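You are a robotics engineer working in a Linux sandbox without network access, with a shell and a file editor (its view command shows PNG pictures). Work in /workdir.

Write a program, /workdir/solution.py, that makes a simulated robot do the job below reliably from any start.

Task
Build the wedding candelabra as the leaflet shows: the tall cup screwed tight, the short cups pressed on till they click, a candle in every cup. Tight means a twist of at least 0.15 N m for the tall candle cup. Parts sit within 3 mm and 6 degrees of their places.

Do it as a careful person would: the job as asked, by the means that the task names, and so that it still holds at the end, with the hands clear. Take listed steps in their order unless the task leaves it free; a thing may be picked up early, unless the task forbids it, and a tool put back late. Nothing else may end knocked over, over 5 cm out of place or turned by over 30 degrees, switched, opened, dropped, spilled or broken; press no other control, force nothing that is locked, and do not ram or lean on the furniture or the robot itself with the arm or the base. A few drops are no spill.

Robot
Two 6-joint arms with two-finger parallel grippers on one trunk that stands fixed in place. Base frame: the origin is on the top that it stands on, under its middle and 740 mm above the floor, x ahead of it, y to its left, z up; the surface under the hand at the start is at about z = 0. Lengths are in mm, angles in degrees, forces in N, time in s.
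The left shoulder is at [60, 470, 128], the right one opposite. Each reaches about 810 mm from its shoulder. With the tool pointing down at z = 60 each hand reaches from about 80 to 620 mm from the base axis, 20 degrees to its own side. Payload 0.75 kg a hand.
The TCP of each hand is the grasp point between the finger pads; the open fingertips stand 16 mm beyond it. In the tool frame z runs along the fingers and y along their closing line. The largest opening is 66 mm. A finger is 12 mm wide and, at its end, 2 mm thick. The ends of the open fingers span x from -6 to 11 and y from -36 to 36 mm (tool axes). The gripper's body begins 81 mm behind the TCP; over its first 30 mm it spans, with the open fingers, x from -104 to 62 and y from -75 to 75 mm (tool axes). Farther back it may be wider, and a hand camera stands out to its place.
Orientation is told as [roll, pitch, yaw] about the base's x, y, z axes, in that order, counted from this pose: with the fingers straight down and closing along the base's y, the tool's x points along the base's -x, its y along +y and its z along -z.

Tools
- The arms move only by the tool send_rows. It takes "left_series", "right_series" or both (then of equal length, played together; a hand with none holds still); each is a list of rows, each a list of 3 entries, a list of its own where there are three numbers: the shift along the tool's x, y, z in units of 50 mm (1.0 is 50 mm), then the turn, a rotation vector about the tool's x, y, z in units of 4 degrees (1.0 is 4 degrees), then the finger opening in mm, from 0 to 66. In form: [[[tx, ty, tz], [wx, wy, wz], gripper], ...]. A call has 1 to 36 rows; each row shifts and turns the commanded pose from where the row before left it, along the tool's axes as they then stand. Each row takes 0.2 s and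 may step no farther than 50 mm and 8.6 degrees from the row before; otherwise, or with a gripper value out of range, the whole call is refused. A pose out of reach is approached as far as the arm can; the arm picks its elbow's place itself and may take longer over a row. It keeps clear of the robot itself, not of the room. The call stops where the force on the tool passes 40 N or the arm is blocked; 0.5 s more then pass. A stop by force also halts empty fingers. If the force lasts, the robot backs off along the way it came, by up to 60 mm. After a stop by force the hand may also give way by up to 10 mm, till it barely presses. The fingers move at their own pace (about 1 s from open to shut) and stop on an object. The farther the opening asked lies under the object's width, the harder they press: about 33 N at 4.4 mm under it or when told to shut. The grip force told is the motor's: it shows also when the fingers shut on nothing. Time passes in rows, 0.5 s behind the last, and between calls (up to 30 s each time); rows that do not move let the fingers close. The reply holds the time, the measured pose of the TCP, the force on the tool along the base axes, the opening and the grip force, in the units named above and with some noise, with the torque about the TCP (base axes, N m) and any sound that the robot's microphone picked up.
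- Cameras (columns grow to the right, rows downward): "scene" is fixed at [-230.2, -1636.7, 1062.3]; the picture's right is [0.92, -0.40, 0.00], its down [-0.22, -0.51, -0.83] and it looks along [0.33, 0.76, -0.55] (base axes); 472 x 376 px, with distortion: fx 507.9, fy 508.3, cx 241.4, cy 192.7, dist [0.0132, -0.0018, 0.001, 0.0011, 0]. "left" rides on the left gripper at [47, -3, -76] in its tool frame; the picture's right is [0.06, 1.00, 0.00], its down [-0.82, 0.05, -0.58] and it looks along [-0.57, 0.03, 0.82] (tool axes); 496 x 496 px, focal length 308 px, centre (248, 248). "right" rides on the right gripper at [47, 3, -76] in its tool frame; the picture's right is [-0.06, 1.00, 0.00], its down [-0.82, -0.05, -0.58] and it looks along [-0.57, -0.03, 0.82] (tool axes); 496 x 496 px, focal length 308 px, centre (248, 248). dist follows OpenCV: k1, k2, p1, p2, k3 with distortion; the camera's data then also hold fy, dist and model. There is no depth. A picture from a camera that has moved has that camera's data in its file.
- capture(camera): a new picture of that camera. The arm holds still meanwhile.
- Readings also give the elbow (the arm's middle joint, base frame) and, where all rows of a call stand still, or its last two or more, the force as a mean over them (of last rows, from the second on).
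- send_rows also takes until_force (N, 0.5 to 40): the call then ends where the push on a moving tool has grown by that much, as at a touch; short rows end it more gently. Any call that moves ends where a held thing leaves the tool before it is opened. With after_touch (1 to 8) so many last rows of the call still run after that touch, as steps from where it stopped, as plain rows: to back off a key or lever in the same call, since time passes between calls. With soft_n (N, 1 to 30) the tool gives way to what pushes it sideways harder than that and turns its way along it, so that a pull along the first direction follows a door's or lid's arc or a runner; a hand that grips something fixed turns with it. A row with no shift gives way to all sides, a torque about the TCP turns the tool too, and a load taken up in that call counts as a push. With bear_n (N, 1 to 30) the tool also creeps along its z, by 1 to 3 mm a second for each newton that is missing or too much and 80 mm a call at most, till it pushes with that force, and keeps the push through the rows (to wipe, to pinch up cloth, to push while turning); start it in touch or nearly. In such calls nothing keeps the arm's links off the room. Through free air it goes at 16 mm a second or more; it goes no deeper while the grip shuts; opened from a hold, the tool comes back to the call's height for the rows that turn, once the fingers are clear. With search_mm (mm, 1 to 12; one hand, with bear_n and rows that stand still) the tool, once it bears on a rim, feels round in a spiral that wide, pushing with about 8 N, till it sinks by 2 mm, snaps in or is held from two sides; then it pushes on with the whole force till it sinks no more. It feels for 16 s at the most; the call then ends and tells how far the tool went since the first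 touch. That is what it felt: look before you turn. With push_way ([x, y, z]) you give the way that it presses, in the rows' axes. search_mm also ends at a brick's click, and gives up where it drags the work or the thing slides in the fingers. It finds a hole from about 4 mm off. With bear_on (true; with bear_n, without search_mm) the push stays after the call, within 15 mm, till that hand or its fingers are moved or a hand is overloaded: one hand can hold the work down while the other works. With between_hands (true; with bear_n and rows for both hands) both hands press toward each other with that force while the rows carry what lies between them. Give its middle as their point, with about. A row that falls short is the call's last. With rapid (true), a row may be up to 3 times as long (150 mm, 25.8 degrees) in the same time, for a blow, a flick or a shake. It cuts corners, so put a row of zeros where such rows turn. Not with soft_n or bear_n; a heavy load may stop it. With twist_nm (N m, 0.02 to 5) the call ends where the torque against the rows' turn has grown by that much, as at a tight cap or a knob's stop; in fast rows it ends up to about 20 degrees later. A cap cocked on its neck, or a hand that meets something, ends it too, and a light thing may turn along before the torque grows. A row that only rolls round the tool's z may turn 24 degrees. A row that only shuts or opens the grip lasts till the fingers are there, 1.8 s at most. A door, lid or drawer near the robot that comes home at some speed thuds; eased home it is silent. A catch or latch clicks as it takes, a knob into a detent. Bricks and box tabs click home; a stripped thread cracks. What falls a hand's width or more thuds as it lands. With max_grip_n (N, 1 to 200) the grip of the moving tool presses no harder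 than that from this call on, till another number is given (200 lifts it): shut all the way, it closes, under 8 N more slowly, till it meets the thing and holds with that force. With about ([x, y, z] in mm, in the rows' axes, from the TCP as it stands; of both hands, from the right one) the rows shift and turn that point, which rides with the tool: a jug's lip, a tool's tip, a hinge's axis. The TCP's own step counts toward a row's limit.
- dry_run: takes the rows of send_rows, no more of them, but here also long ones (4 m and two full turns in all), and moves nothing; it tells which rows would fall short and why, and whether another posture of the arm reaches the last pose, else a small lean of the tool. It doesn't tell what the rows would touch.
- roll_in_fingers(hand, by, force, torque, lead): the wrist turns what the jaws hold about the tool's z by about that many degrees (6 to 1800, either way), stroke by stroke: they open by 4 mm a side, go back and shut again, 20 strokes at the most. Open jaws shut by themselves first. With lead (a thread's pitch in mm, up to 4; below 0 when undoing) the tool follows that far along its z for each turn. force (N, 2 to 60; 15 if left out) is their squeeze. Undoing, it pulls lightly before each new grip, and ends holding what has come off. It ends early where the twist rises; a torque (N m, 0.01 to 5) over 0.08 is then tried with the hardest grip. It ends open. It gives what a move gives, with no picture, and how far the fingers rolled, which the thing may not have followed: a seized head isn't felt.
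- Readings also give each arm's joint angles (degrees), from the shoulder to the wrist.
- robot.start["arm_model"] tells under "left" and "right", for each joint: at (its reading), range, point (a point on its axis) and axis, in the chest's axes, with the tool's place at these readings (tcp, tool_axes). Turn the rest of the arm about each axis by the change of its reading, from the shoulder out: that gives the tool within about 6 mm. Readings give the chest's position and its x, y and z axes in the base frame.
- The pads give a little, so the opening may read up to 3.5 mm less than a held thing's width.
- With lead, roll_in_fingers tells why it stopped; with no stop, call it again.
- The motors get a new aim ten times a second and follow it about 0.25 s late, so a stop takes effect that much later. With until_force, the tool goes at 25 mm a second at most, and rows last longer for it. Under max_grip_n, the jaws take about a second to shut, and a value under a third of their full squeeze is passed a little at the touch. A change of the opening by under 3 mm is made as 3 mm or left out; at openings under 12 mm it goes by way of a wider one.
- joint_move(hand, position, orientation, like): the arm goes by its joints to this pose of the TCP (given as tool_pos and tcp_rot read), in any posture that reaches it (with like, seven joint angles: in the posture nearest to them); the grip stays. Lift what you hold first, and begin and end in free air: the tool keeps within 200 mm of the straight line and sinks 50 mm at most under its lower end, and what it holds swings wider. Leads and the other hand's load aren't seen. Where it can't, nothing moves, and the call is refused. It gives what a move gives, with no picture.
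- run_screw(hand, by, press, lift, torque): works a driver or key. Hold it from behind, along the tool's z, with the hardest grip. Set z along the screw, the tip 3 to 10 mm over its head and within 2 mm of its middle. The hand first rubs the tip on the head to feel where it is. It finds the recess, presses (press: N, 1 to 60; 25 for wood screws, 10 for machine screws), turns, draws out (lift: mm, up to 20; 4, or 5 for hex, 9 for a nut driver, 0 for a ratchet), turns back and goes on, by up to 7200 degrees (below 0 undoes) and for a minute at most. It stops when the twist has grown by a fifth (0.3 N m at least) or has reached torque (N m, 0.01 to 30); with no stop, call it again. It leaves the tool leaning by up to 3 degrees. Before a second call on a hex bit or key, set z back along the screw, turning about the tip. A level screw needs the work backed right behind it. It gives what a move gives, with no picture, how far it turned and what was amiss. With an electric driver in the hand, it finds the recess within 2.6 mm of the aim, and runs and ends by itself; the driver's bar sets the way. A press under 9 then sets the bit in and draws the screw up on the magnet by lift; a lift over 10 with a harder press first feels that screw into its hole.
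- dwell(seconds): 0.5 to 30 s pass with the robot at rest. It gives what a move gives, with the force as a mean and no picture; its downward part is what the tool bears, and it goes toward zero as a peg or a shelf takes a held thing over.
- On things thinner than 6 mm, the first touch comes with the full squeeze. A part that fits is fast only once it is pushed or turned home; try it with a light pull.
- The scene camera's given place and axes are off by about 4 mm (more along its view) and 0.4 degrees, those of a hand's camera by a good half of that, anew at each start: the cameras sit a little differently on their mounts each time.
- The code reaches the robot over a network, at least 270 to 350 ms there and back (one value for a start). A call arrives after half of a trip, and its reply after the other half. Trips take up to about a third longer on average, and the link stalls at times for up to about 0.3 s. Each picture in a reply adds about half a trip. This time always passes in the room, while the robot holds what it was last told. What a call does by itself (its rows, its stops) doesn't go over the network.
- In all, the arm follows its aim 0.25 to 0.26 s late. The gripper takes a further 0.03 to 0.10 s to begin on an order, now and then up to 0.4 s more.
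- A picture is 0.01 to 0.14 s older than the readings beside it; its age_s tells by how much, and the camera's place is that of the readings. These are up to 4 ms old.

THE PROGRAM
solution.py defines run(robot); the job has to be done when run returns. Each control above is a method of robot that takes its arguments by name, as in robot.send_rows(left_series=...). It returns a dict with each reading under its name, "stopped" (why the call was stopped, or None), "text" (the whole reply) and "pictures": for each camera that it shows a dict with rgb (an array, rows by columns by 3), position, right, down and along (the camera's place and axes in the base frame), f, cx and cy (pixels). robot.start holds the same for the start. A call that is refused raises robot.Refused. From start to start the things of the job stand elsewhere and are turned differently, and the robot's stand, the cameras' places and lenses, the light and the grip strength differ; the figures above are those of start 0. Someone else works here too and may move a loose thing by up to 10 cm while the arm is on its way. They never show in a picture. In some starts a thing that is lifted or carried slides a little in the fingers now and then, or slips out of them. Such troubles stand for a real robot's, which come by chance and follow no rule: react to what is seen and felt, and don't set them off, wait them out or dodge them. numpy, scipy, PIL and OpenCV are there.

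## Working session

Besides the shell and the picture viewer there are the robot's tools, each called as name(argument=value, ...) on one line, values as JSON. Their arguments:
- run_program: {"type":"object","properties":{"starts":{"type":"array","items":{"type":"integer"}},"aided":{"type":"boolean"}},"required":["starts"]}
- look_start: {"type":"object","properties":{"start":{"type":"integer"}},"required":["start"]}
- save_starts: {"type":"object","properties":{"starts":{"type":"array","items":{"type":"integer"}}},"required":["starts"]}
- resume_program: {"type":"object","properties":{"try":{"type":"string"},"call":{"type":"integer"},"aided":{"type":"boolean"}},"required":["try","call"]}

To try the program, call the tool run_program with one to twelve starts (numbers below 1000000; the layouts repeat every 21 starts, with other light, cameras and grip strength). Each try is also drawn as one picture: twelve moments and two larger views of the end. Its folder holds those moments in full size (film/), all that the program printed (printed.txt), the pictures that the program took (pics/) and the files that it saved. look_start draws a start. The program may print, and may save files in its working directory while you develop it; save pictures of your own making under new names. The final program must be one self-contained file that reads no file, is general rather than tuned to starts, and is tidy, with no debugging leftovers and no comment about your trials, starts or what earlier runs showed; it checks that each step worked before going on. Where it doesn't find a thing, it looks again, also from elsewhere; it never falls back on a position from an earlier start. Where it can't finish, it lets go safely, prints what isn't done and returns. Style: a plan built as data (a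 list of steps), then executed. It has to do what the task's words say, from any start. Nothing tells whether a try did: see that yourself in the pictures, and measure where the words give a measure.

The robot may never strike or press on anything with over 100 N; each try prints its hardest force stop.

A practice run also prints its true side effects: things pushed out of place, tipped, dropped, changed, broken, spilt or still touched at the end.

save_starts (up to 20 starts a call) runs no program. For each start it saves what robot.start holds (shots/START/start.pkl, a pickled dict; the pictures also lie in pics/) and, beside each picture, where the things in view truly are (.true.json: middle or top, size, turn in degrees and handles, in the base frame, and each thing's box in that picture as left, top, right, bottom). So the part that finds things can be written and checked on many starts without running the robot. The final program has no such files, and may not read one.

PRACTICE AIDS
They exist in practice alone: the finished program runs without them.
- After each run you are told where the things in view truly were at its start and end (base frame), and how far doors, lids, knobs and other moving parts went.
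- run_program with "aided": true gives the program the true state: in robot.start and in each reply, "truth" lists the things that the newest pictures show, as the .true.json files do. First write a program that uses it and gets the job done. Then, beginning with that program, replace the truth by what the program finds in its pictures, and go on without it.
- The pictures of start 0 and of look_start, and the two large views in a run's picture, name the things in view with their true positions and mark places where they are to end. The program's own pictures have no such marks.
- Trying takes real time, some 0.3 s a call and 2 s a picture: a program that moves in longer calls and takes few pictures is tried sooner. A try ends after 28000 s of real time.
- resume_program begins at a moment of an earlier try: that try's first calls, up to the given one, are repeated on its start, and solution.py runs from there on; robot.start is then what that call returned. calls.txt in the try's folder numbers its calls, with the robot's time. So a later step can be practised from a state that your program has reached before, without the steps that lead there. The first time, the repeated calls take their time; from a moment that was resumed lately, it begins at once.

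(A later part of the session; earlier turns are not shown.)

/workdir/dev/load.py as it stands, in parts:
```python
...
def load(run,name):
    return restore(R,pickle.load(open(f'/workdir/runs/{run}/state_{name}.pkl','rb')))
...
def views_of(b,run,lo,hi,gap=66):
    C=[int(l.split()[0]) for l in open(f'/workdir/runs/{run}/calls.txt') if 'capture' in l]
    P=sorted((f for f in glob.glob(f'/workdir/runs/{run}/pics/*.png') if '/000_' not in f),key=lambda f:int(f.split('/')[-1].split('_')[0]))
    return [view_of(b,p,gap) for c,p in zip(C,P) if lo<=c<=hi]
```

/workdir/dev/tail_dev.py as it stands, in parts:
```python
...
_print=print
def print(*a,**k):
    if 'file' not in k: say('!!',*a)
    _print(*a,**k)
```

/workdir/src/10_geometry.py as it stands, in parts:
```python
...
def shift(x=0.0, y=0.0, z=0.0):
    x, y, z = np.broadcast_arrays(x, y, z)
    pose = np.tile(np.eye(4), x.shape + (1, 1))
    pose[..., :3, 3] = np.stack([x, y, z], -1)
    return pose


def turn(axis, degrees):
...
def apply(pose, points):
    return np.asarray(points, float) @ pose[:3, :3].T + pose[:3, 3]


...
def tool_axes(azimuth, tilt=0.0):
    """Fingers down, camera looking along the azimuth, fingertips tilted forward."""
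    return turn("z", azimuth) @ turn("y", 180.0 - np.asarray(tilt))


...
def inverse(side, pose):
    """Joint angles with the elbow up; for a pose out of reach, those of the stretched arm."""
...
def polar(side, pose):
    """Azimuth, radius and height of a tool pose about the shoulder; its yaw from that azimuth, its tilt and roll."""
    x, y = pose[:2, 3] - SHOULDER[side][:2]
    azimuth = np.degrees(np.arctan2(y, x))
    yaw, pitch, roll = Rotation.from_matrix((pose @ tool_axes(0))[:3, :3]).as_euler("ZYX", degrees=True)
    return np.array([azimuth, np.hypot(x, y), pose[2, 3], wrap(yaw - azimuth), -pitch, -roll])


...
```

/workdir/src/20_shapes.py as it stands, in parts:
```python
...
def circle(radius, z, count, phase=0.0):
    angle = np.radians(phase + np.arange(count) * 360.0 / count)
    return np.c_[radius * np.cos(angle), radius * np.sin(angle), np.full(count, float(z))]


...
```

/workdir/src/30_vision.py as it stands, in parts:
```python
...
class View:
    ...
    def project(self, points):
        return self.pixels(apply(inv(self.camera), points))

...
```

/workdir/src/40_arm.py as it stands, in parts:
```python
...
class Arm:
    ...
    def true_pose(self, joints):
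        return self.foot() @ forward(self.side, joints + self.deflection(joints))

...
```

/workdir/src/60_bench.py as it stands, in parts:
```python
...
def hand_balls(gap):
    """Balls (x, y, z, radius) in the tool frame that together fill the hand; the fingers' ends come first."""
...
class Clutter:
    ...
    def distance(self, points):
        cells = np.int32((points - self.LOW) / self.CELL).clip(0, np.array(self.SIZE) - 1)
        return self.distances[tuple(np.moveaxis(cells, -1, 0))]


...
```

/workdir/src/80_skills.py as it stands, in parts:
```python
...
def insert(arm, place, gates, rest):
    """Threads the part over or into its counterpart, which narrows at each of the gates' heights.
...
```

```bash
cd /workdir && cp bak/solution_038.py solution.py; ls runs/041_start95/pics runs/041_start95/film; cat src/60_bench.py
```

```text
runs/041_start95/film:
00_0s.png
01_36s.png
02_72s.png
03_113s.png
04_161s.png
05_257s.png
06_404s.png
07_552s.png
08_720s.png
09_854s.png
10_1002s.png
11_1111s.png

runs/041_start95/pics:
745_left.json
745_left.png
746_scene.json
746_scene.png
747_right.json
747_right.png
# ---------------------------------------------------------------- what stands on the table

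PARTS = {RING: 1, CROSSPIECE: 1, COLUMN: 1, TALL_CUP: 1, SHORT_CUP: 4, DISH: 4, CANDLE: 5}
ROBOT_BULK = [(*at[:2], radius, top) for at in SHOULDER.values() for radius, top in ((105, 22), (62, 160))]
ROBOT_BULK += [(0, 0, 52, 62), (0, 0, 38, 105), (0, 0, 32, 600)]
# azimuth and radius about the shoulder, and tilt: from there the cameras see the whole work place
STATIONS = {"right": [(-75, 250, -20), (-25, 250, -20), (25, 250, -20), (70, 250, -20), (75, 400, -5), (50, 420, -5),
                      (25, 420, -5), (0, 400, -5), (-30, 400, -5)],
            "left": [(-30, 300, -10), (-55, 300, -15), (-78, 300, -10), (-75, 440, -5), (-55, 440, -5), (-35, 440, -5)]}
PARKED = {"right": (-20, 300, 280, 0, 0, 0), "left": (10, 300, 280, 0, 0, 0)}
# yaw, tilt, distance and roll of views round a point
NEAR_ORBIT = [(0, 0, 290, 0), (45, 0, 300, 0), (80, 10, 290, 0), (40, 30, 350, 0), (0, 35, 390, 0), (-40, 30, 350, 0),
              (-80, 10, 290, 0), (-45, -10, 290, 0), (0, -20, 280, 0), (0, 5, 320, 20), (0, 5, 320, -20)]
OVERVIEW = [(20, 20, 300, 0), (-20, 20, 300, 0), (0, 35, 320, 0)]
FAR_ORBIT = [(0, 35, 430, 0), (20, 40, 470, 0), (-20, 40, 470, 0), (0, 48, 580, 0), (15, 45, 560, 0), (-15, 45, 560, 0)]


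def hand_balls(gap):
    """Balls (x, y, z, radius) in the tool frame that together fill the hand; the fingers' ends come first."""
    balls = []
    for z in (15, 8, 0, -10, -20, -32, -45, -58):
        radius = min(1 + (16 - z) / 4, 11)
        for x in np.linspace(-2 - 0.37 * (16 - z) + radius, 9 + 0.18 * (16 - z) - radius, 3):
            balls += [(x, sign * (gap / 2 + radius), z, radius) for sign in (-1, 1)]
    balls += [(x, y, -96, 15) for x in (-22, 0, 22) for y in range(-60, 61, 20)]
    balls += [(x, y, -96, 15) for x in (-45, -67, -89) for y in (-20, 0, 20)]
    balls += [(52, y, -84, 22) for y in (-10, 10)]
    return np.array(balls + [(0, 0, z, 42) for z in (-130, -165, -200)])


def looking_at(side, point, yaw, tilt, distance, roll):
    azimuth = polar(side, shift(*point))[0]
    return (shift(*point) @ tool_axes(azimuth + yaw, tilt) @ turn("x", roll)
            @ shift(0.23 * distance - 47, 0, 76 - 0.973 * distance))


class Clutter:
    """Whatever else stands about, as the distance to it from any point."""
    CELL, LOW, SIZE = 5.0, np.array([-250.0, -900.0, 0.0]), (210, 320, 80)

    def __init__(self, points, things):
        for x, y, radius, top in np.vstack([thing.bulk for thing in things] + [ROBOT_BULK]):
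            points = points[(norm(points[:, :2] - (x, y)) > radius + 14) | (points[:, 2] > top + 30)]
        cells = np.int32((points - self.LOW) / self.CELL)
        cells = cells[((cells >= (0, 0, 4)) & (cells < self.SIZE)).all(1)]
        filled = np.zeros(self.SIZE, bool)
        filled[tuple(cells.T)] = True
        labels, _ = ndimage.label(ndimage.binary_dilation(filled), np.ones((3, 3, 3)))
        filled &= (np.bincount(labels[filled], minlength=1) >= 35)[labels]
        self.points = self.LOW + (np.argwhere(filled) + 0.5) * self.CELL
        levels = np.arange(self.SIZE[2])
        filled = levels < ndimage.grey_closing((filled * (levels + 1)).max(2), 7)[..., None]
        filled[0, 0, 0] = True
        self.distances = np.float32(ndimage.distance_transform_edt(~filled) - 0.5) * self.CELL

    def distance(self, points):
        cells = np.int32((points - self.LOW) / self.CELL).clip(0, np.array(self.SIZE) - 1)
        return self.distances[tuple(np.moveaxis(cells, -1, 0))]


class Bench:
    """The arms, the things that they know of, and the ways between them."""

    def __init__(self, robot):
        self.arms = {side: Arm(robot, side) for side in SHOULDER}
        self.things, self.lost, self.mounted = [], [], {}
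        self.plinth = self.clutter = self.spots = None

    @property
    def holder(self):
        return next((arm for arm in self.arms.values() if arm.held), None)

    def built(self, shape):
        return next((thing for thing in self.things if thing.placed and thing.shape is shape), None)

    def missing(self, shape):
        return PARTS[shape] - sum(thing.shape is shape for thing in self.things)

    def seat(self, step):
        """Where a step's part belongs; once the crosspiece is on, that is reckoned from it."""
        cross = self.built(CROSSPIECE)
        return (squared(cross.pose, self.plinth.pose) if cross else self.plinth.pose) @ step.seat

    def lose(self, thing):
        self.things.remove(thing)
        self.lost.append(thing)
        self.mounted = {step: other for step, other in self.mounted.items() if other is not thing}

    def loose(self, shape):
        """The parts of a kind that stand ready on the table."""
        return [thing for thing in self.things if thing.shape is shape and not thing.placed and not thing.lies]

    def standing(self, *left_out):
        held = [arm.held for arm in self.arms.values()]
        return [thing for thing in self.things if thing not in held and thing not in left_out]

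    def beside(self, place, *left_out):
        """The standing things, except the round ones stacked right under a place."""
        return [thing for thing in self.standing(*left_out)
                if thing.shape.period or not thing.placed or norm(thing.xy - place[:2, 3]) > 12]

    # ---- room

    def room(self, arm, poses, gap, things, carried=None, bulk=()):
        """For each tool pose, how far the hand, the forearm and what is carried stay from everything."""
        balls = hand_balls(gap)
        if carried:
            points = apply(carried.pose, carried.shape.underside)
            balls = np.vstack([balls, np.c_[points, np.zeros(len(points))]])
        centres = np.einsum("nij,mj->nmi", poses[:, :3, :3], balls[:, :3]) + poses[:, None, :3, 3]
        waist, shoulder = np.degrees(inverse(arm.side, poses).T[:2])
        elbow = (turn("z", waist) @ turn("y", shoulder))[:, :3, :3] @ (ELBOW_OFFSET, 0, UPPER_ARM) + SHOULDER[arm.side]
        wrist = poses[:, :3, 3] - HAND * poses[:, :3, 2]
        forearm = wrist[:, None] + (elbow - wrist)[:, None] * np.array([0.15, 0.3, 0.45, 0.6])[:, None]
        centres, radii = np.hstack([centres, forearm]), np.r_[balls[:, 3], [32] * 4]
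        x, y, z = np.moveaxis(centres, -1, 0)
        room = z + 16 * (np.arange(len(radii)) < 24)
        if self.clutter:
            room = np.minimum(room, self.clutter.distance(centres))
        for u, v, radius, top in np.vstack([thing.bulk for thing in things] + [ROBOT_BULK] + list(bulk)):
            room = np.minimum(room, np.hypot(np.maximum(np.hypot(x - u, y - v) - radius, 0), np.maximum(z - top, 0)))
        return (room - radii).min(1)

    def free_spots(self, shape, wanted, bulk=(), most=10):
        """Bare places on the table for a part, the roomiest ones near the wanted point first."""
        taken = np.vstack([thing.bulk for thing in self.standing()] + [ROBOT_BULK] + list(bulk))
        room = np.minimum((norm(self.spots[:, None] - taken[:, :2]) - taken[:, 2]).min(1),
                          self.clutter.distance(np.c_[self.spots, np.full(len(self.spots), 10.0)]))
        room -= max(np.hypot(x, y) + radius for x, y, radius, _ in shape.bulk)
        merit = np.where(room > 5, np.minimum(room, 60) - 0.15 * norm(self.spots - wanted), -np.inf)
        for _ in range(most):
            if merit.max() > -np.inf:
                spot = self.spots[merit.argmax()]
                merit[norm(self.spots - spot) < 30] = -np.inf
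                yield shift(*spot)

    def route(self, arm, start, goal, gap, things, carried, least):
        """Corners (polar values) of a way with room to spare: up, in, round the shoulder, out and down."""
        def way_up(values, height, radius):
            """Straight up as far as the arm reaches, along the edge of its reach to the height, in to the radius."""
            upward = np.linspace(values, np.r_[values[:2], max(values[2], height), values[3:]], 40)
            inward = np.linspace(upward[-1], np.r_[values[0], 300, upward[-1, 2:]], 40)
            up = upward[max(np.argmin(np.r_[arm.reaches(from_polar(arm.side, upward)), False]) - 1, 0)]
            top = inward[arm.reaches(from_polar(arm.side, inward)).argmax()]
            return [up, top, np.r_[top[0], np.clip(top[1], 170, radius), top[2:]]]

        start, end = polar(arm.side, start), polar(arm.side, goal)
        best_room, best = least, None
        ways = sorted(product([0] + list(range(100, 401, 40)), (900, 480, 400, 320)),
                      key=lambda way: max(way[0], start[2], end[2]) + max(max(start[1], end[1]) - way[1], 0))
        for way in ways:
            corners = way_up(start, *way) + way_up(end, *way)[::-1]
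            poses = np.vstack([sweep(arm.side, a, b, 14) for a, b in zip(corners, corners[1:])])
            if (arm.reaches(poses) | (norm(poses[:, :3, 3] - goal[:3, 3]) < 1)).all():
                room = self.room(arm, poses, gap, things, carried).min()
                if room > best_room:
                    best_room, best = room, [start] + corners + [end]
                if room > 22:
                    break
        return best

    def travel(self, arm, goal):
        for other in self.arms.values():
            if other is not arm:
                self.park(other)
        self.go(arm, goal)

    def park(self, arm):
        parked = from_polar(arm.side, PARKED[arm.side])
        if norm(arm.goal[:3, 3] - parked[:3, 3]) > 150:
            self.go(arm, parked)

    def go(self, arm, goal):
        corners = self.route(arm, arm.goal, goal, max(arm.gap, arm.opening), self.standing(), arm.held, least=1)
        if corners is None:
            raise Trouble(f"the {arm.side} arm finds no clear way")
        legs = [sweep(arm.side, a, b, 26 if arm.held else 33, eased=True) for a, b in zip(corners, corners[1:])
                if norm(b - a) > 0.01]
        arm.lag = arm.lag / 2
        arm.follow(np.vstack(legs + [goal[None]]))

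    def views_from(self, arm, poses, most=None):
        views = []
        for pose in poses:
            if len(views) != most and arm.reaches(pose) and self.room(arm, pose[None], OPEN, self.standing())[0] > 30:
                self.travel(arm, pose)
                views.append(arm.look())
        return views

    # ---- finding things

    def pairs(self, arm, turned):
        """Two views side by side from each of the arm's stations."""
        stations = [from_polar(arm.side, (azimuth + turned, radius, 265, 0, tilt, 0))
                    for azimuth, radius, tilt in STATIONS[arm.side]]
        pairs = [self.views_from(arm, [station @ shift(y=-20), station @ shift(y=20)]) for station in stations]
        return [pair for pair in pairs if len(pair) == 2]

    def orbit(self, arm, point, views, lowest=200, most=None):
        poses = [looking_at(arm.side, point, *view) for view in views]
        return self.views_from(arm, [pose for pose in poses if pose[2, 3] > lowest], most)

    def survey(self, turned):
        """Calibrates the arms, and finds the plinth, the parts and what else is in the way."""
        right, left = self.arms["right"], self.arms["left"]
        for arm in (right, left):
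            arm.errors = np.zeros_like(arm.errors)
            arm.anchor()
        pairs = self.pairs(right, turned)
        found = [spot for view, _ in pairs for spot in Mosaic([view], TABLE_LOW, TABLE_HIGH).spot(SLAB, 1, least=0.45)]
        if not found:
            raise Trouble("the plinth is not to be seen")
        plinth = Thing(SLAB, squared(best_of(found)[0], np.eye(4)), placed=True)
        views = self.orbit(right, np.r_[plinth.xy, PLINTH_TOP], NEAR_ORBIT)
        left_pairs = self.pairs(left, turned)
        views += self.orbit(left, np.r_[plinth.xy, PLINTH_TOP], FAR_ORBIT)
        dishes = Mosaic([view for view, _ in left_pairs], (60, -100), (400, 260)).spot(DISH, 3, least=0.6)
        for pose, _ in sorted(dishes, key=lambda spot: norm(spot[0][:2, 3] - (200, 200)))[:1]:
            views += self.orbit(left, pose[:3, 3] + (0, 0, 35), NEAR_ORBIT, lowest=225)
        pairs += left_pairs
        views += [view for pair in pairs for view in pair]
        calibrate(views, plinth)
        for arm in self.arms.values():
            arm.goal = arm.true_pose(arm.aim)
        self.plinth, self.things = plinth, [plinth]
        mosaic = Mosaic(views, TABLE_LOW, TABLE_HIGH)
        self.add_parts(mosaic, fallen=False)
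        candles = np.array([candle.xy for candle in self.loose(CANDLE)])
        if len(candles) > 1:
            x, y = np.linalg.svd(candles - candles.mean(0))[2][0]
            self.things.append(Thing(RACK, shift(*candles.mean(0)) @ turn("z", np.degrees(np.arctan2(y, x)))))
        self.clutter = Clutter(np.vstack([stereo_points(*pair) for pair in pairs]), self.things)
        wood = ndimage.uniform_filter(mosaic.layer("wood", 0.0), 25)
        spots = mosaic.grid[::8, ::8][wood[::8, ::8] > 0.6]
        self.spots = spots[(abs(spots - (300, plinth.xy[1] / 2 - 100)) < (190, 330)).all(1)]
        self.search()

    def resight_stand(self):
        """Measures anew how the plinth stands, with all that is on it."""
        def move_to(pose):
            motion = pose @ inv(self.plinth.pose)
            for thing in self.things:
                if thing.placed:
                    thing.pose = motion @ thing.pose

        def refit(thing):
            return fit(thing.shape, thing.pose, views, (3, 3, 0, 0, 0, 3), self.standing(thing))

        known, marker = self.plinth.pose, self.built(RING) or self.plinth
        views = self.orbit(self.arms["right"], np.r_[self.plinth.xy, 80], OVERVIEW)
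        found = [refit(self.plinth)]
        for pose, _ in Mosaic(views, marker.xy - 220, marker.xy + 220).spot(marker.shape, 1, marker.pose[2, 3]):
            move_to(squared(pose, known))
            found.append(refit(self.plinth))
        pose, quality = best_of(found)
        move_to(pose if quality > 0.35 else known)
        cross = self.built(CROSSPIECE)
        if cross:
            pose, quality = refit(cross)
            cross.pose = pose if quality > 0.45 else cross.pose

    def search(self):
        """Looks for missing parts: round the places where they were last seen, then all over the table."""
        def look_round_at(xy):
            arm = self.arms["left" if xy[1] > 30 else "right"]
            views = self.orbit(arm, np.r_[xy, 10], NEAR_ORBIT[:9:2] + NEAR_ORBIT[1:9:2] + FAR_ORBIT, most=5)
            self.add_parts(Mosaic(views, xy - 190, xy + 190))

        known = list(self.things)
        while self.lost:
            look_round_at(self.lost.pop().xy)
        if any(map(self.missing, PARTS)):
            pairs = [pair for arm in self.arms.values() for pair in self.pairs(arm, turned=-10)]
            for thing in self.add_parts(Mosaic([view for pair in pairs for view in pair], TABLE_LOW, TABLE_HIGH))[:4]:
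                if self.missing(thing.shape):
                    look_round_at(thing.xy)
        self.clutter = Clutter(self.clutter.points, [thing for thing in self.things if thing not in known])

    def is_vacant(self, xy, radius, in_rack):
        """Whether no known thing takes up this place on the table. Only slim bulk is true to its thing."""
        taken = np.vstack([thing.bulk for thing in self.standing()
                           if thing.pose[2, 3] < 80 and not (in_rack and thing.shape is RACK)])
        return (norm(taken[:, :2] - xy) - taken[:, 2] > np.where(taken[:, 2] < 28, radius, -5)).all()

    def add_parts(self, mosaic, fallen=True):
        """Adds the missing parts that the views show; returns those that leave doubt, the likeliest first."""
        doubtful = []
        for shape in filter(self.missing, PARTS):
            found = [identify(shape, guess, lying, mosaic.views, self.standing())
                     for lying in {False, fallen and shape in SLENDER} for guess in mosaic.guesses(shape, lying)
                     if self.is_vacant(guess[:2, 3], 0, guess[2, 3] > 0)]
            for thing, quality in sorted(found, key=lambda result: -result[1]):
                radius, in_rack = (0, False) if thing.lies else (0.37 * shape.width, thing.pose[2, 3] > RACK_FLOOR / 2)
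                if thing.shape is shape and self.missing(shape) and self.is_vacant(thing.xy, radius, in_rack):
                    if quality > (0.45 if shape is RING else 0.6):
                        self.things.append(thing)
                    elif quality > 0.35:
                        doubtful.append((thing, quality))
        return [thing for thing, _ in sorted(doubtful, key=lambda result: -result[1])]
```

```bash
cd /workdir && python3 - <<'E'
import cv2,numpy as np
d='/workdir/runs/041_start95/pics/'
a=cv2.imread(d+'746_scene.png');print(a.shape)
a=cv2.resize(a,None,fx=2.4,fy=2.4,interpolation=cv2.INTER_CUBIC)
b=cv2.imread(d+'745_left.png');c=cv2.imread(d+'747_right.png')
h=a.shape[0]//2
s=np.vstack([cv2.resize(b,(h,h)),cv2.resize(c,(h,h))])
cv2.imwrite('/workdir/view/strip.png',np.hstack([a[:2*h],s]))
E
ls shots | tr '\n' ' '; python3 - <<'E'
import json,glob
for s in (11,32,53,74,95):
    for f in glob.glob(f'/workdir/shots/{s}/pics/*scene.true.json'):
        T=json.load(open(f));T=T if isinstance(T,list) else T.get('things',T)
        print(s,[(t['name'],t.get('centre'),t.get('size')) for t in T if 'pos' in t['name'] or 'vase' in t['name']])
E
```

```text
(376, 472, 3)
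0 1 10 11 12 13 14 15 16 17 18 19 2 3 4 5 6 7 8 9 11 []
```

View /workdir/view/strip.png

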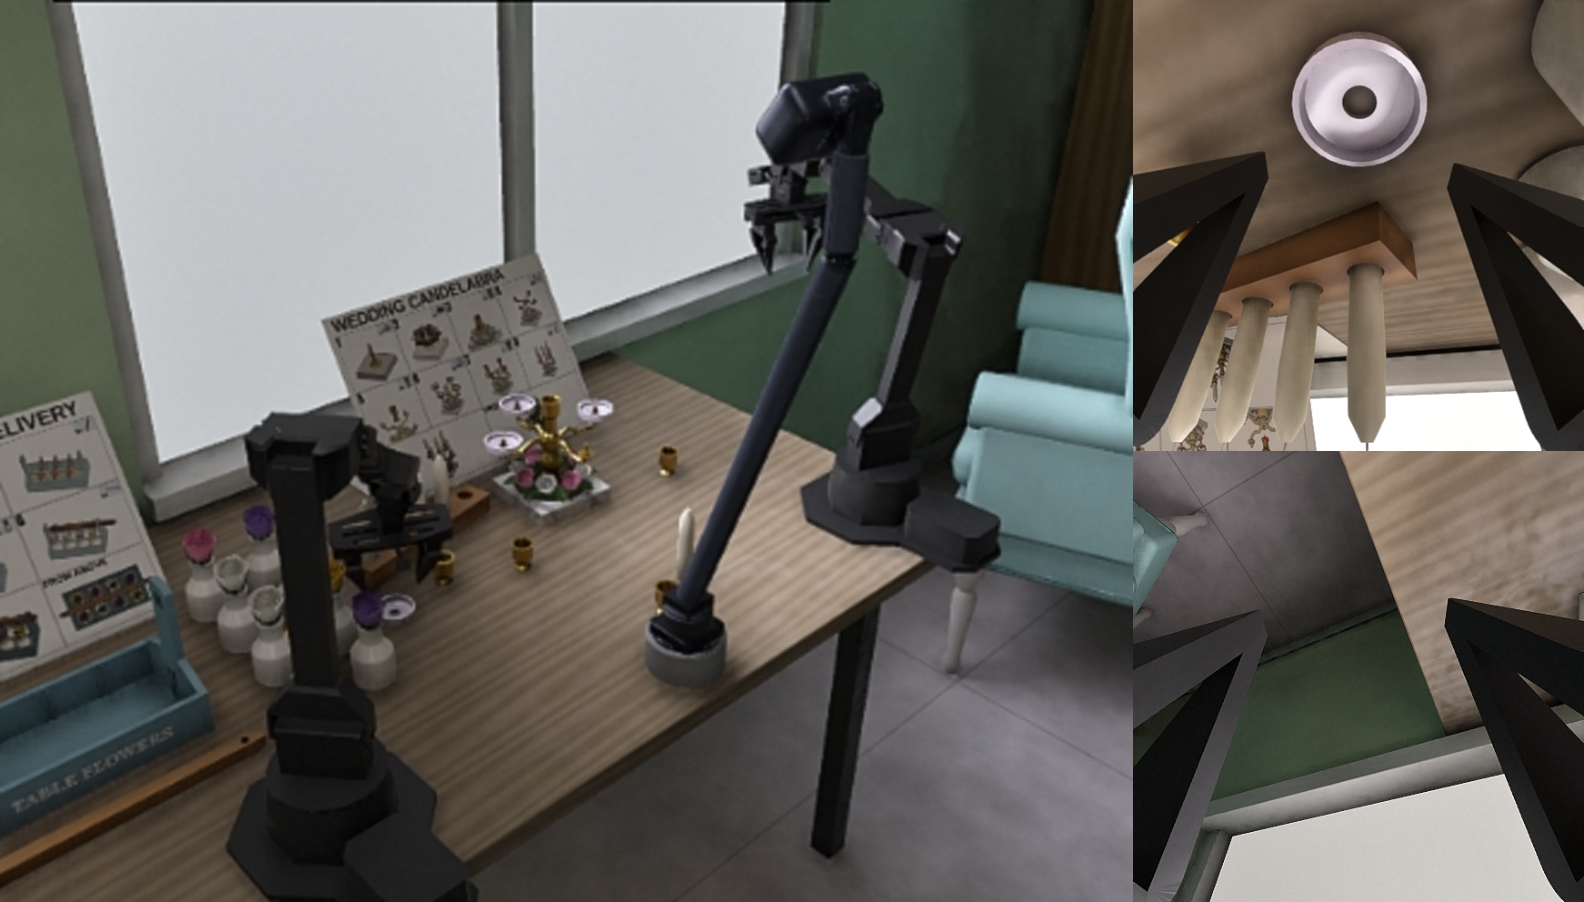

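```bash
cd /workdir && cat dev/load.py; grep -n "def stereo_points" -A42 src/30_vision.py; cat src/70_grips.py | sed -n 1,140p
```

```text
import sys,pickle,glob,numpy as np
src='\n\n'.join(open(f).read() for f in sorted(glob.glob('/workdir/src/*.py')))+open('/workdir/dev/tail_dev.py').read()
exec(compile(src,'sol','exec'),globals())
say=lambda *a:None
class R: start={}
def load(run,name):
    return restore(R,pickle.load(open(f'/workdir/runs/{run}/state_{name}.pkl','rb')))
def why(b,thing,tilts=None,sides=('right',)):
    sh=thing.shape
    for side in sides:
      a=b.arms[side]
      for (g,c) in grips_on(thing,tilts or TILTS[sh]):
        P=thing.pose@spins_of(sh)@g;ok=a.reaches(P)&a.reaches(shift(z=lift_for(sh))@P);f=a.clears_foot(P)
        rm=b.room(a,P,opening_for(sh),b.standing(thing));cl=b.clutter;b.clutter=None;r2=b.room(a,P,opening_for(sh),b.standing(thing));b.clutter=cl
        sp=np.degrees(a.joints_for(P)[:,5])
        _print(side,'tilt %.0f'%polar(side,P[0])[4],' '.join('%.0f:%s%.0f/%.0f'%(sp[i],'' if f[i] else 'F',rm[i],r2[i]) for i in np.argsort(sp) if ok[i] and abs(sp[i])<115))
def plot(b,name):
    H=(b.clutter.distances<0).sum(2)*5;im=cv2.applyColorMap(np.uint8(np.clip(H,0,255)),cv2.COLORMAP_JET);im[H==0]=40
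    im=cv2.resize(im,None,fx=4,fy=4,interpolation=cv2.INTER_NEAREST);px=lambda x,y:(int((y+900)*.8),int((x+250)*.8))
    for s in b.spots: cv2.circle(im,px(*s),1,(0,160,0),-1)
    for t in b.things:
        for x,y,r,h in t.bulk: cv2.circle(im,px(x,y),int(r*.8),(255,255,255),1)
    for x,y,r,h in ROBOT_BULK: cv2.circle(im,px(x,y),int(r*.8),(0,0,255),1)
    cv2.imwrite(name,im[140:,60:1080][::-1,::-1])
import json
from PIL import Image
def view_of(b,path,gap=66):
    p=json.load(open(path[:-4]+'.json'));p['rgb']=np.array(Image.open(path).convert('RGB'));side='left' if 'left' in path else 'right';a=b.arms[side]
    p=dict(p,position=p.get('position',p.get('pos')));a.reply={side+'_finger_gap':gap};return View(a,p)
def pic_of(run,n):
    C=[int(l.split()[0]) for l in open(f'/workdir/runs/{run}/calls.txt') if 'capture' in l]
    P=sorted((f for f in glob.glob(f'/workdir/runs/{run}/pics/*.png') if '/000_' not in f),key=lambda f:int(f.split('/')[-1].split('_')[0]))
    return P[C.index(n)]
def views_of(b,run,lo,hi,gap=66):
    C=[int(l.split()[0]) for l in open(f'/workdir/runs/{run}/calls.txt') if 'capture' in l]
    P=sorted((f for f in glob.glob(f'/workdir/runs/{run}/pics/*.png') if '/000_' not in f),key=lambda f:int(f.split('/')[-1].split('_')[0]))
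    return [view_of(b,p,gap) for c,p in zip(C,P) if lo<=c<=hi]
262:def stereo_points(first, second):
263-    """Points on textured surfaces, from two views taken side by side."""
264-    def grey(view):
265-        return cv2.cvtColor(view.image, cv2.COLOR_RGB2GRAY).astype(np.float32)[::2, ::2]
266-
267-    def mean(image):
268-        return cv2.blur(image, (5, 5))
269-
270-    a, b = grey(first), grey(second)
271-    lens = np.array([[first.focal / 2, 0, first.centre[0] / 2], [0, first.focal / 2, first.centre[1] / 2], [0, 0, 1]])
272-    step = inv(second.camera) @ first.camera
273-    spread_a = mean(a * a) - mean(a) ** 2
274-    nearness = np.linspace(1 / 1500, 1 / 100, 110)
275-    match = np.zeros((len(nearness),) + a.shape, np.float32)
276-    for layer, near in zip(match, nearness):
277-        plane = lens @ (step[:3, :3] + np.outer(step[:3, 3], [0, 0, near])) @ inv(lens)
278-        warped, clear = (cv2.warpPerspective(image, plane, a.shape, flags=cv2.INTER_LINEAR | cv2.WARP_INVERSE_MAP)
279-                         for image in (b, second.clear[::2, ::2].astype(np.float32)))
280-        layer[:] = ((mean(a * warped) - mean(a) * mean(warped)) * (mean(clear) > 0.99)
281-                    / np.sqrt((spread_a + 2) * (mean(warped * warped) - mean(warped) ** 2 + 2)))
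282-    best, index = match.max(0), match.argmax(0)
283-    rival = np.where(abs(np.arange(len(nearness))[:, None, None] - index) > 3, match, -1).max(0)
284-    good = (best > 0.88) & (best - rival > 0.12) & (mean(first.clear[::2, ::2].astype(np.float32)) > 0.99)
285-    labels = np.where(good, index + 9, 0).astype(np.int16)
286-    cv2.filterSpeckles(labels, 0, 25, 2)
287-    rows, columns = np.nonzero(labels)
288-    rays = np.c_[columns, rows, np.ones(len(rows))] @ inv(lens).T
289-    points = rays / nearness[index[rows, columns], None]
290-    return apply(first.camera, points[points[:, 2] > 130])
# ---------------------------------------------------------------- choosing grips

PAD = 3.5       # the middle of the finger pads lies this far along the tool's x
FIRM = 40
SQUEEZE = {RING: 25, COLUMN: FIRM, CROSSPIECE: FIRM, TALL_CUP: FIRM, DISH: 20, SHORT_CUP: FIRM, CANDLE: 20}
# the tilts at which a part can be held, the best one first
TILTS = {RING: (15, 0, 30), COLUMN: (15, 0, 30, 45), CROSSPIECE: (10, 0, 20), TALL_CUP: (0, 15, 30, 45),
         DISH: (15, 0, 30, 42), SHORT_CUP: (10, 0, 20, 30, 45), CANDLE: (30, 15, 22, 38, 45)}
BACKWARD = (-15, -25)       # further tilts, to fetch a part from beside an arm's foot
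# tilts from the axis of a part that lies: to set it on its foot, and to lay it elsewhere
RIGHTING = (45, 52, 60, -45, -52)
ACROSS = tuple(sign * tilt for sign in (1, -1) for tilt in range(50, 131, 16))


@dataclass
class Move:
    """How one arm takes a thing and sets it down."""
    thing: Thing
    arm: Arm
    grip: np.ndarray        # the tool's pose in the thing's frame
    spin: np.ndarray        # the turn about its own axis after which the grip applies to it as it lies
    place: np.ndarray
    cost: float


def opening_for(shape):
    return shape.width + 12


def release_for(shape):
    return shape.width + (5 if shape is RING else 9)


def lift_for(shape):
    return 50 if shape is CANDLE else 40


def hover_for(shape):
    """How far over its grip the hand is well clear of a part."""
    return shape.height - shape.grip_height + 35


def grips_on(thing, tilts):
    """Tool poses in the part's frame, each with a cost."""
    def grip(hold, tilt):
        return hold @ shift(z=shape.grip_height) @ tool_axes(0, tilt) @ shift(0 if shape is TALL_CUP else -PAD)

    def off_table(tilt):
        """How far the fingers have to stay back from a part that lies."""
        angle = np.radians(tilt)
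        return 16 - (shape.width / 2 - 1.5 - 8 * abs(np.cos(angle))) / abs(np.sin(angle))

    shape = thing.shape
    if thing.lies:
        hold = shift(z=-18 * (shape is CANDLE))
        return [(grip(hold, tilt) @ shift(z=-off_table(tilt)), 0) for tilt in tilts]
    if shape is RING:
        holds = [turn("z", rose) @ shift(ROSES[0, 0]) @ turn("z", yaw) for rose in (0, 45) for yaw in (90, 270)]
    else:
        holds = [turn("z", 45 * (shape is CROSSPIECE))]
    return [(grip(hold, tilt), ((tilt - tilts[0]) / 22) ** 2) for hold in holds for tilt in tilts]


def spins_of(shape):
    return turn("z", np.arange(0, 360, shape.period or 10.0))


def hardship(bench, arm, poses, lift, gap, things, bulk=()):
    """What it costs to work in each of these tool poses and to rise from it; endless where that can't be done."""
    costs = np.full(len(poses), np.inf)
    level = abs(poses[:, 2, 1]) < 0.15
    possible = level & arm.reaches(poses) & arm.reaches(shift(z=lift) @ poses) & arm.clears_foot(poses)
    if possible.any():
        poses = poses[possible]
        room = bench.room(arm, poses, gap, things, bulk=bulk)
        _, _, elbow, roll, wrist, spin = np.degrees(arm.joints_for(shift(z=lift) @ poses)).T
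        strain = ((roll / 50) ** 2 + (spin / 70) ** 2 + (np.maximum(54 - elbow, 0) / 8) ** 2
                  + (np.maximum(28 - wrist, 0) / 10) ** 2)
        for failed in arm.failed:
            strain += 6 * (norm((poses - failed)[:, :3] @ (50, 50, 50, 1)) < 25)
        tightness = (np.maximum(15 - room, 0) / 5) ** 2
        costs[possible] = np.where((room > 1.5) & (abs(spin) < 115), strain + tightness, np.inf)
    return costs


def taking_costs(bench, arm, thing, grip, bulk):
    """What it costs to take a thing with this grip, for each of its spins."""
    shape = thing.shape
    poses = thing.pose @ spins_of(shape) @ grip
    costs = hardship(bench, arm, poses, lift_for(shape), opening_for(shape), bench.standing(thing), bulk)
    return np.where(arm.reaches(shift(z=hover_for(shape)) @ poses), costs, np.inf)


def plan_move(bench, thing, place, entry, sides, tilts=None, bulk=()):
    """The best way for one arm to bring the thing to a place, into which it sinks by entry; None if there is none.

    The thing must also be free to be taken from among the further bulk given.
    """
    shape, others, spins, moves = thing.shape, bench.standing(thing), spins_of(thing.shape), []
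    for side, (grip, cost) in product(sides, grips_on(thing, tilts or TILTS[shape])):
        arm = bench.arms[side]
        taking = taking_costs(bench, arm, thing, grip, bulk)
        if taking.min() < np.inf:
            setting = hardship(bench, arm, place @ spins @ grip, entry + 25, release_for(shape),
                               bench.beside(place, thing), bulk)
            cost += side == "left"
            moves += [Move(thing, arm, grip, spins[i], place @ spins[j], cost + taking[i] + setting[j])
                      for i in np.argsort(taking)[:2] for j in np.argsort(setting)[:2]]
    for move in sorted(moves, key=lambda move: move.cost)[:8]:
        start = shift(z=lift_for(shape)) @ thing.pose @ move.spin @ move.grip
        goal = shift(z=entry + 20) @ move.place @ move.grip
        carried = Thing(shape, inv(move.grip))
        if move.cost < np.inf and bench.route(move.arm, start, goal, shape.width, others, carried, least=4):
            return move
    return None


def cheapest(moves):
    return min(filter(None, moves), key=lambda move: move.cost, default=None)


def plan_via(bench, thing, stops, tilts, onward):
    """The best move to one of the stops, counting the further move that onward() finds from there."""
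    source, moves = thing.pose, []
    for stop in stops:
        first = plan_move(bench, thing, stop, 0, SHOULDER, tilts)
        thing.pose = stop
        second = first and onward()
        thing.pose = source
        if second:
            first.cost += second.cost
            moves.append(first)
    return cheapest(moves)


def plan_relay(bench, thing, place, entry, tilts=None, bulk=()):
    """The best way to bring the thing to a free spot, from which the right arm can take it on to its place."""
    far_left = thing.xy[1] > bench.plinth.xy[1] + 90
    spots = bench.free_spots(thing.shape, (210, -30) if far_left else (270, bench.plinth.xy[1] - 200), bulk)
    return plan_via(bench, thing, spots, TILTS[thing.shape] + BACKWARD,
```

```bash
cd /workdir && cat > dev/posy.py <<'E'
import sys
sys.path.insert(0,'/workdir/dev'); from load import *
from load import _print
run=sys.argv[1]
b=load(run,'survey');a=b.arms['left']
q=np.radians([48.1*0-48.1,0,0,0,0,0])
pos,rot=[322.0,212.2,58.7],[-0.4,-16.4,-22.6]
reading=shift(*pos)@turn('z',rot[2])@turn('y',rot[1])@turn('x',rot[0])@tool_axes(0)
P=a.true_pose(inverse('left',reading));_print('true',P[:3,3],polar('left',P))
B=hand_balls(66);C=apply(P,B[:,:3]);d=b.clutter.distance(C)-B[:,3]
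i=np.argsort(d)[:5];_print(B[i],C[i],d[i])
H=(b.clutter.distances<0).sum(2)*5
x0,x1,y0,y1=150,520,150,480
im=H[(x0+250)//5:(x1+250)//5,(y0+900)//5:(y1+900)//5]
big=cv2.resize(cv2.applyColorMap(np.uint8(np.clip(im*1.5,0,255)),cv2.COLORMAP_JET),None,fx=10,fy=10,interpolation=cv2.INTER_NEAREST)
for r in range(0,im.shape[0],3):
    for c in range(0,im.shape[1],3):
        if im[r,c]: cv2.putText(big,str(im[r,c]),(c*10,r*10+9),0,.35,(0,0,0),1)
for (x,y,z),r in zip(C,B[:,3]):
    if r>12: cv2.circle(big,(int((y-y0)*2),int((x-x0)*2)),int(r*2),(255,255,255),1)
V=views_of(b,run,0,b and pickle.load(open(f'/workdir/runs/{run}/state_survey.pkl','rb'))['calls'])
_print(len(V))
L=[v for v in V if v.arm.side=='left']
ims=[]
for k,v in enumerate(L):
    u=v.project(np.array([[330,290,125.]]))[0]
    if 20<u[0]<476 and 20<u[1]<476: ims.append(k)
_print(ims,len(L))
cv2.imwrite('/workdir/view/a.png',big)
sheet=[cv2.resize(cv2.putText(L[k].image[...,::-1].copy(),str(k),(10,30),0,1,(0,255,0),2),(330,330)) for k in range(0,12,2)]
cv2.imwrite('/workdir/view/strip.png',np.hstack([cv2.resize(big,(int(big.shape[1]*660/big.shape[0]),660)),np.vstack([np.hstack(sheet[:3]),np.hstack(sheet[3:])])]))
E
python3 dev/posy.py 040_start95
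```

```text
true [322.2 213.1  57.6] [-44.4 367.0  57.6  21.8  16.4  -0.9]
[[  9.0  44.0 -45.0  11.0]
 [  6.6  44.0 -32.0  11.0]
 [ 52.0  10.0 -84.0  22.0]
 [ 11.3  44.0 -58.0  11.0]
 [  5.5  43.0 -20.0  10.0]] [[319.0 261.4  98.9]
 [324.5 259.3  87.1]
 [257.6 249.5 123.7]
 [313.5 263.5 110.7]
 [328.4 256.8  75.9]] [11.0 15.7 16.1 18.9 19.5]
81
[0, 1, 2, 3, 20, 21, 27, 28, 30] 36
```

View /workdir/view/strip.png

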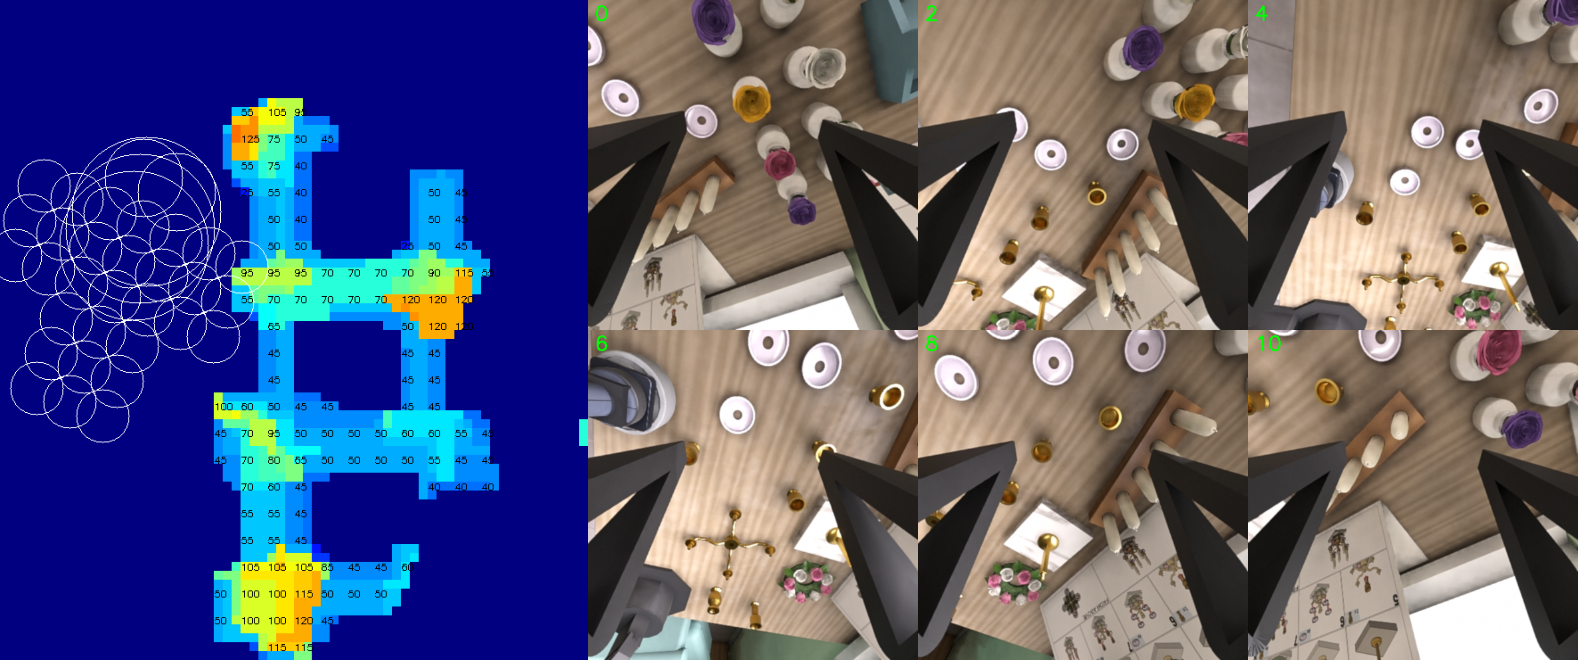

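```bash
cd /workdir && cat > dev/maps.py <<'E'
import sys
sys.path.insert(0,'/workdir/dev'); from load import *
from load import _print
runs={}
for d in sorted(glob.glob('/workdir/runs/03[4-7]_start*/state_survey.pkl')+glob.glob('/workdir/runs/040_start*/state_survey.pkl')):
    r=d.split('/')[-2];runs[int(r.split('start')[1])%21]=r
_print(sorted(runs.items()))
ims=[]
for k,r in sorted(runs.items()):
    b=load(r,'survey')
    H=(b.clutter.distances<0).sum(2)*5;im=cv2.applyColorMap(np.uint8(np.clip(H*1.6,0,255)),cv2.COLORMAP_JET);im[H==0]=40
    im=cv2.resize(im,None,fx=4,fy=4,interpolation=cv2.INTER_NEAREST);px=lambda x,y:(int((y+900)*.8),int((x+250)*.8))
    for t in b.things:
        for x,y,rr,h in t.bulk: cv2.circle(im,px(x,y),int(rr*.8),(255,255,255),2)
    im=np.ascontiguousarray(im[180:800,80:1200][::-1,::-1]);cv2.putText(im,str(k),(10,600),0,2,(255,255,255),3)
    ims.append(cv2.resize(im,None,fx=.35,fy=.35,interpolation=cv2.INTER_AREA))
while len(ims)%4: ims.append(ims[0]*0)
cv2.imwrite('/workdir/view/strip.png',np.vstack([np.hstack(ims[i:i+4]) for i in range(0,len(ims),4)]))
E
python3 dev/maps.py; cat dev/inserts.py; python3 dev/inserts.py 040 | cut -c1-400
```

```text
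[(0, '037_start63'), (1, '037_start64'), (2, '037_start65'), (3, '037_start66'), (4, '037_start67'), (5, '037_start68'), (6, '037_start69'), (7, '037_start70'), (8, '037_start71'), (9, '037_start72'), (10, '035_start52'), (11, '040_start95'), (12, '035_start54'), (13, '035_start55'), (14, '035_start56'), (15, '035_start57'), (16, '035_start58'), (17, '035_start59'), (18, '037_start60'), (19, '037_start61')]
import sys,re,glob; sys.path.insert(0,'/workdir/dev')
from load import *
from load import _print
rows=[]
for pat in sys.argv[1:]:
  for d in glob.glob(f'/workdir/runs/{pat}_start*'):
    raw={r[0]:r for r in pickle.load(open(d+'/raw.pkl','rb'))[0]};cur=None
    for l in open(d+'/log.txt'):
        if l.startswith('>> insert'): cur=[l[10:].split(' [')[0],[]]
        elif cur and re.match(r'#\d+ [lr] n',l): cur[1].append(int(l.split()[0][1:]))
        elif cur and l.startswith(('>> let_go','!!')):
            if cur[1]:
                _,s,c,cmd,goal,r,*_=raw[cur[1][-1]];q=np.degrees(inverse(s,goal));rows.append((cur[0],s,q[2],len(cur[1]),l.startswith('!!'),d.split('/')[-1],cur[1][0]))
            cur=None
for name in sorted({r[0] for r in rows}):
  for lo,hi in((30,50),(50,60),(60,70),(70,85),(85,170)):
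    k=[r for r in rows if r[0]==name and lo<=r[2]<hi]
    if k: n=np.array([r[3] for r in k]);_print(f'{name:11s}',lo,hi,'n',len(k),'left',sum(r[1]=='left' for r in k),'calls med',np.median(n),'p90 %.0f'%np.percentile(n,90),'max',n.max(),'fails',sum(r[4] for r in k))
for r in rows:
    if r[4] or r[3]>60: _print(r[0],r[1],'%.0f'%r[2],*r[3:])
candle      50 60 n 2 left 2 calls med 27.0 p90 28 max 28 fails 0
candle      70 85 n 1 left 0 calls med 23.0 p90 23 max 23 fails 0
candle      85 170 n 2 left 0 calls med 15.5 p90 18 max 18 fails 0
column      70 85 n 1 left 0 calls med 48.0 p90 48 max 48 fails 0
crosspiece  85 170 n 1 left 0 calls med 21.0 p90 21 max 21 fails 0
drip dish   60 70 n 2 left 0 calls med 26.5 p90 28 max 28 fails 0
drip dish   85 170 n 2 left 0 calls med 25.0 p90 27 max 28 fails 0
rose ring   85 170 n 1 left 0 calls med 43.0 p90 43 max 43 fails 0
short cup   70 85 n 2 left 0 calls med 26.5 p90 31 max 32 fails 0
short cup   85 170 n 2 left 0 calls med 28.5 p90 29 max 29 fails 0
tall cup    60 70 n 1 left 0 calls med 17.0 p90 17 max 17 fails 0
```

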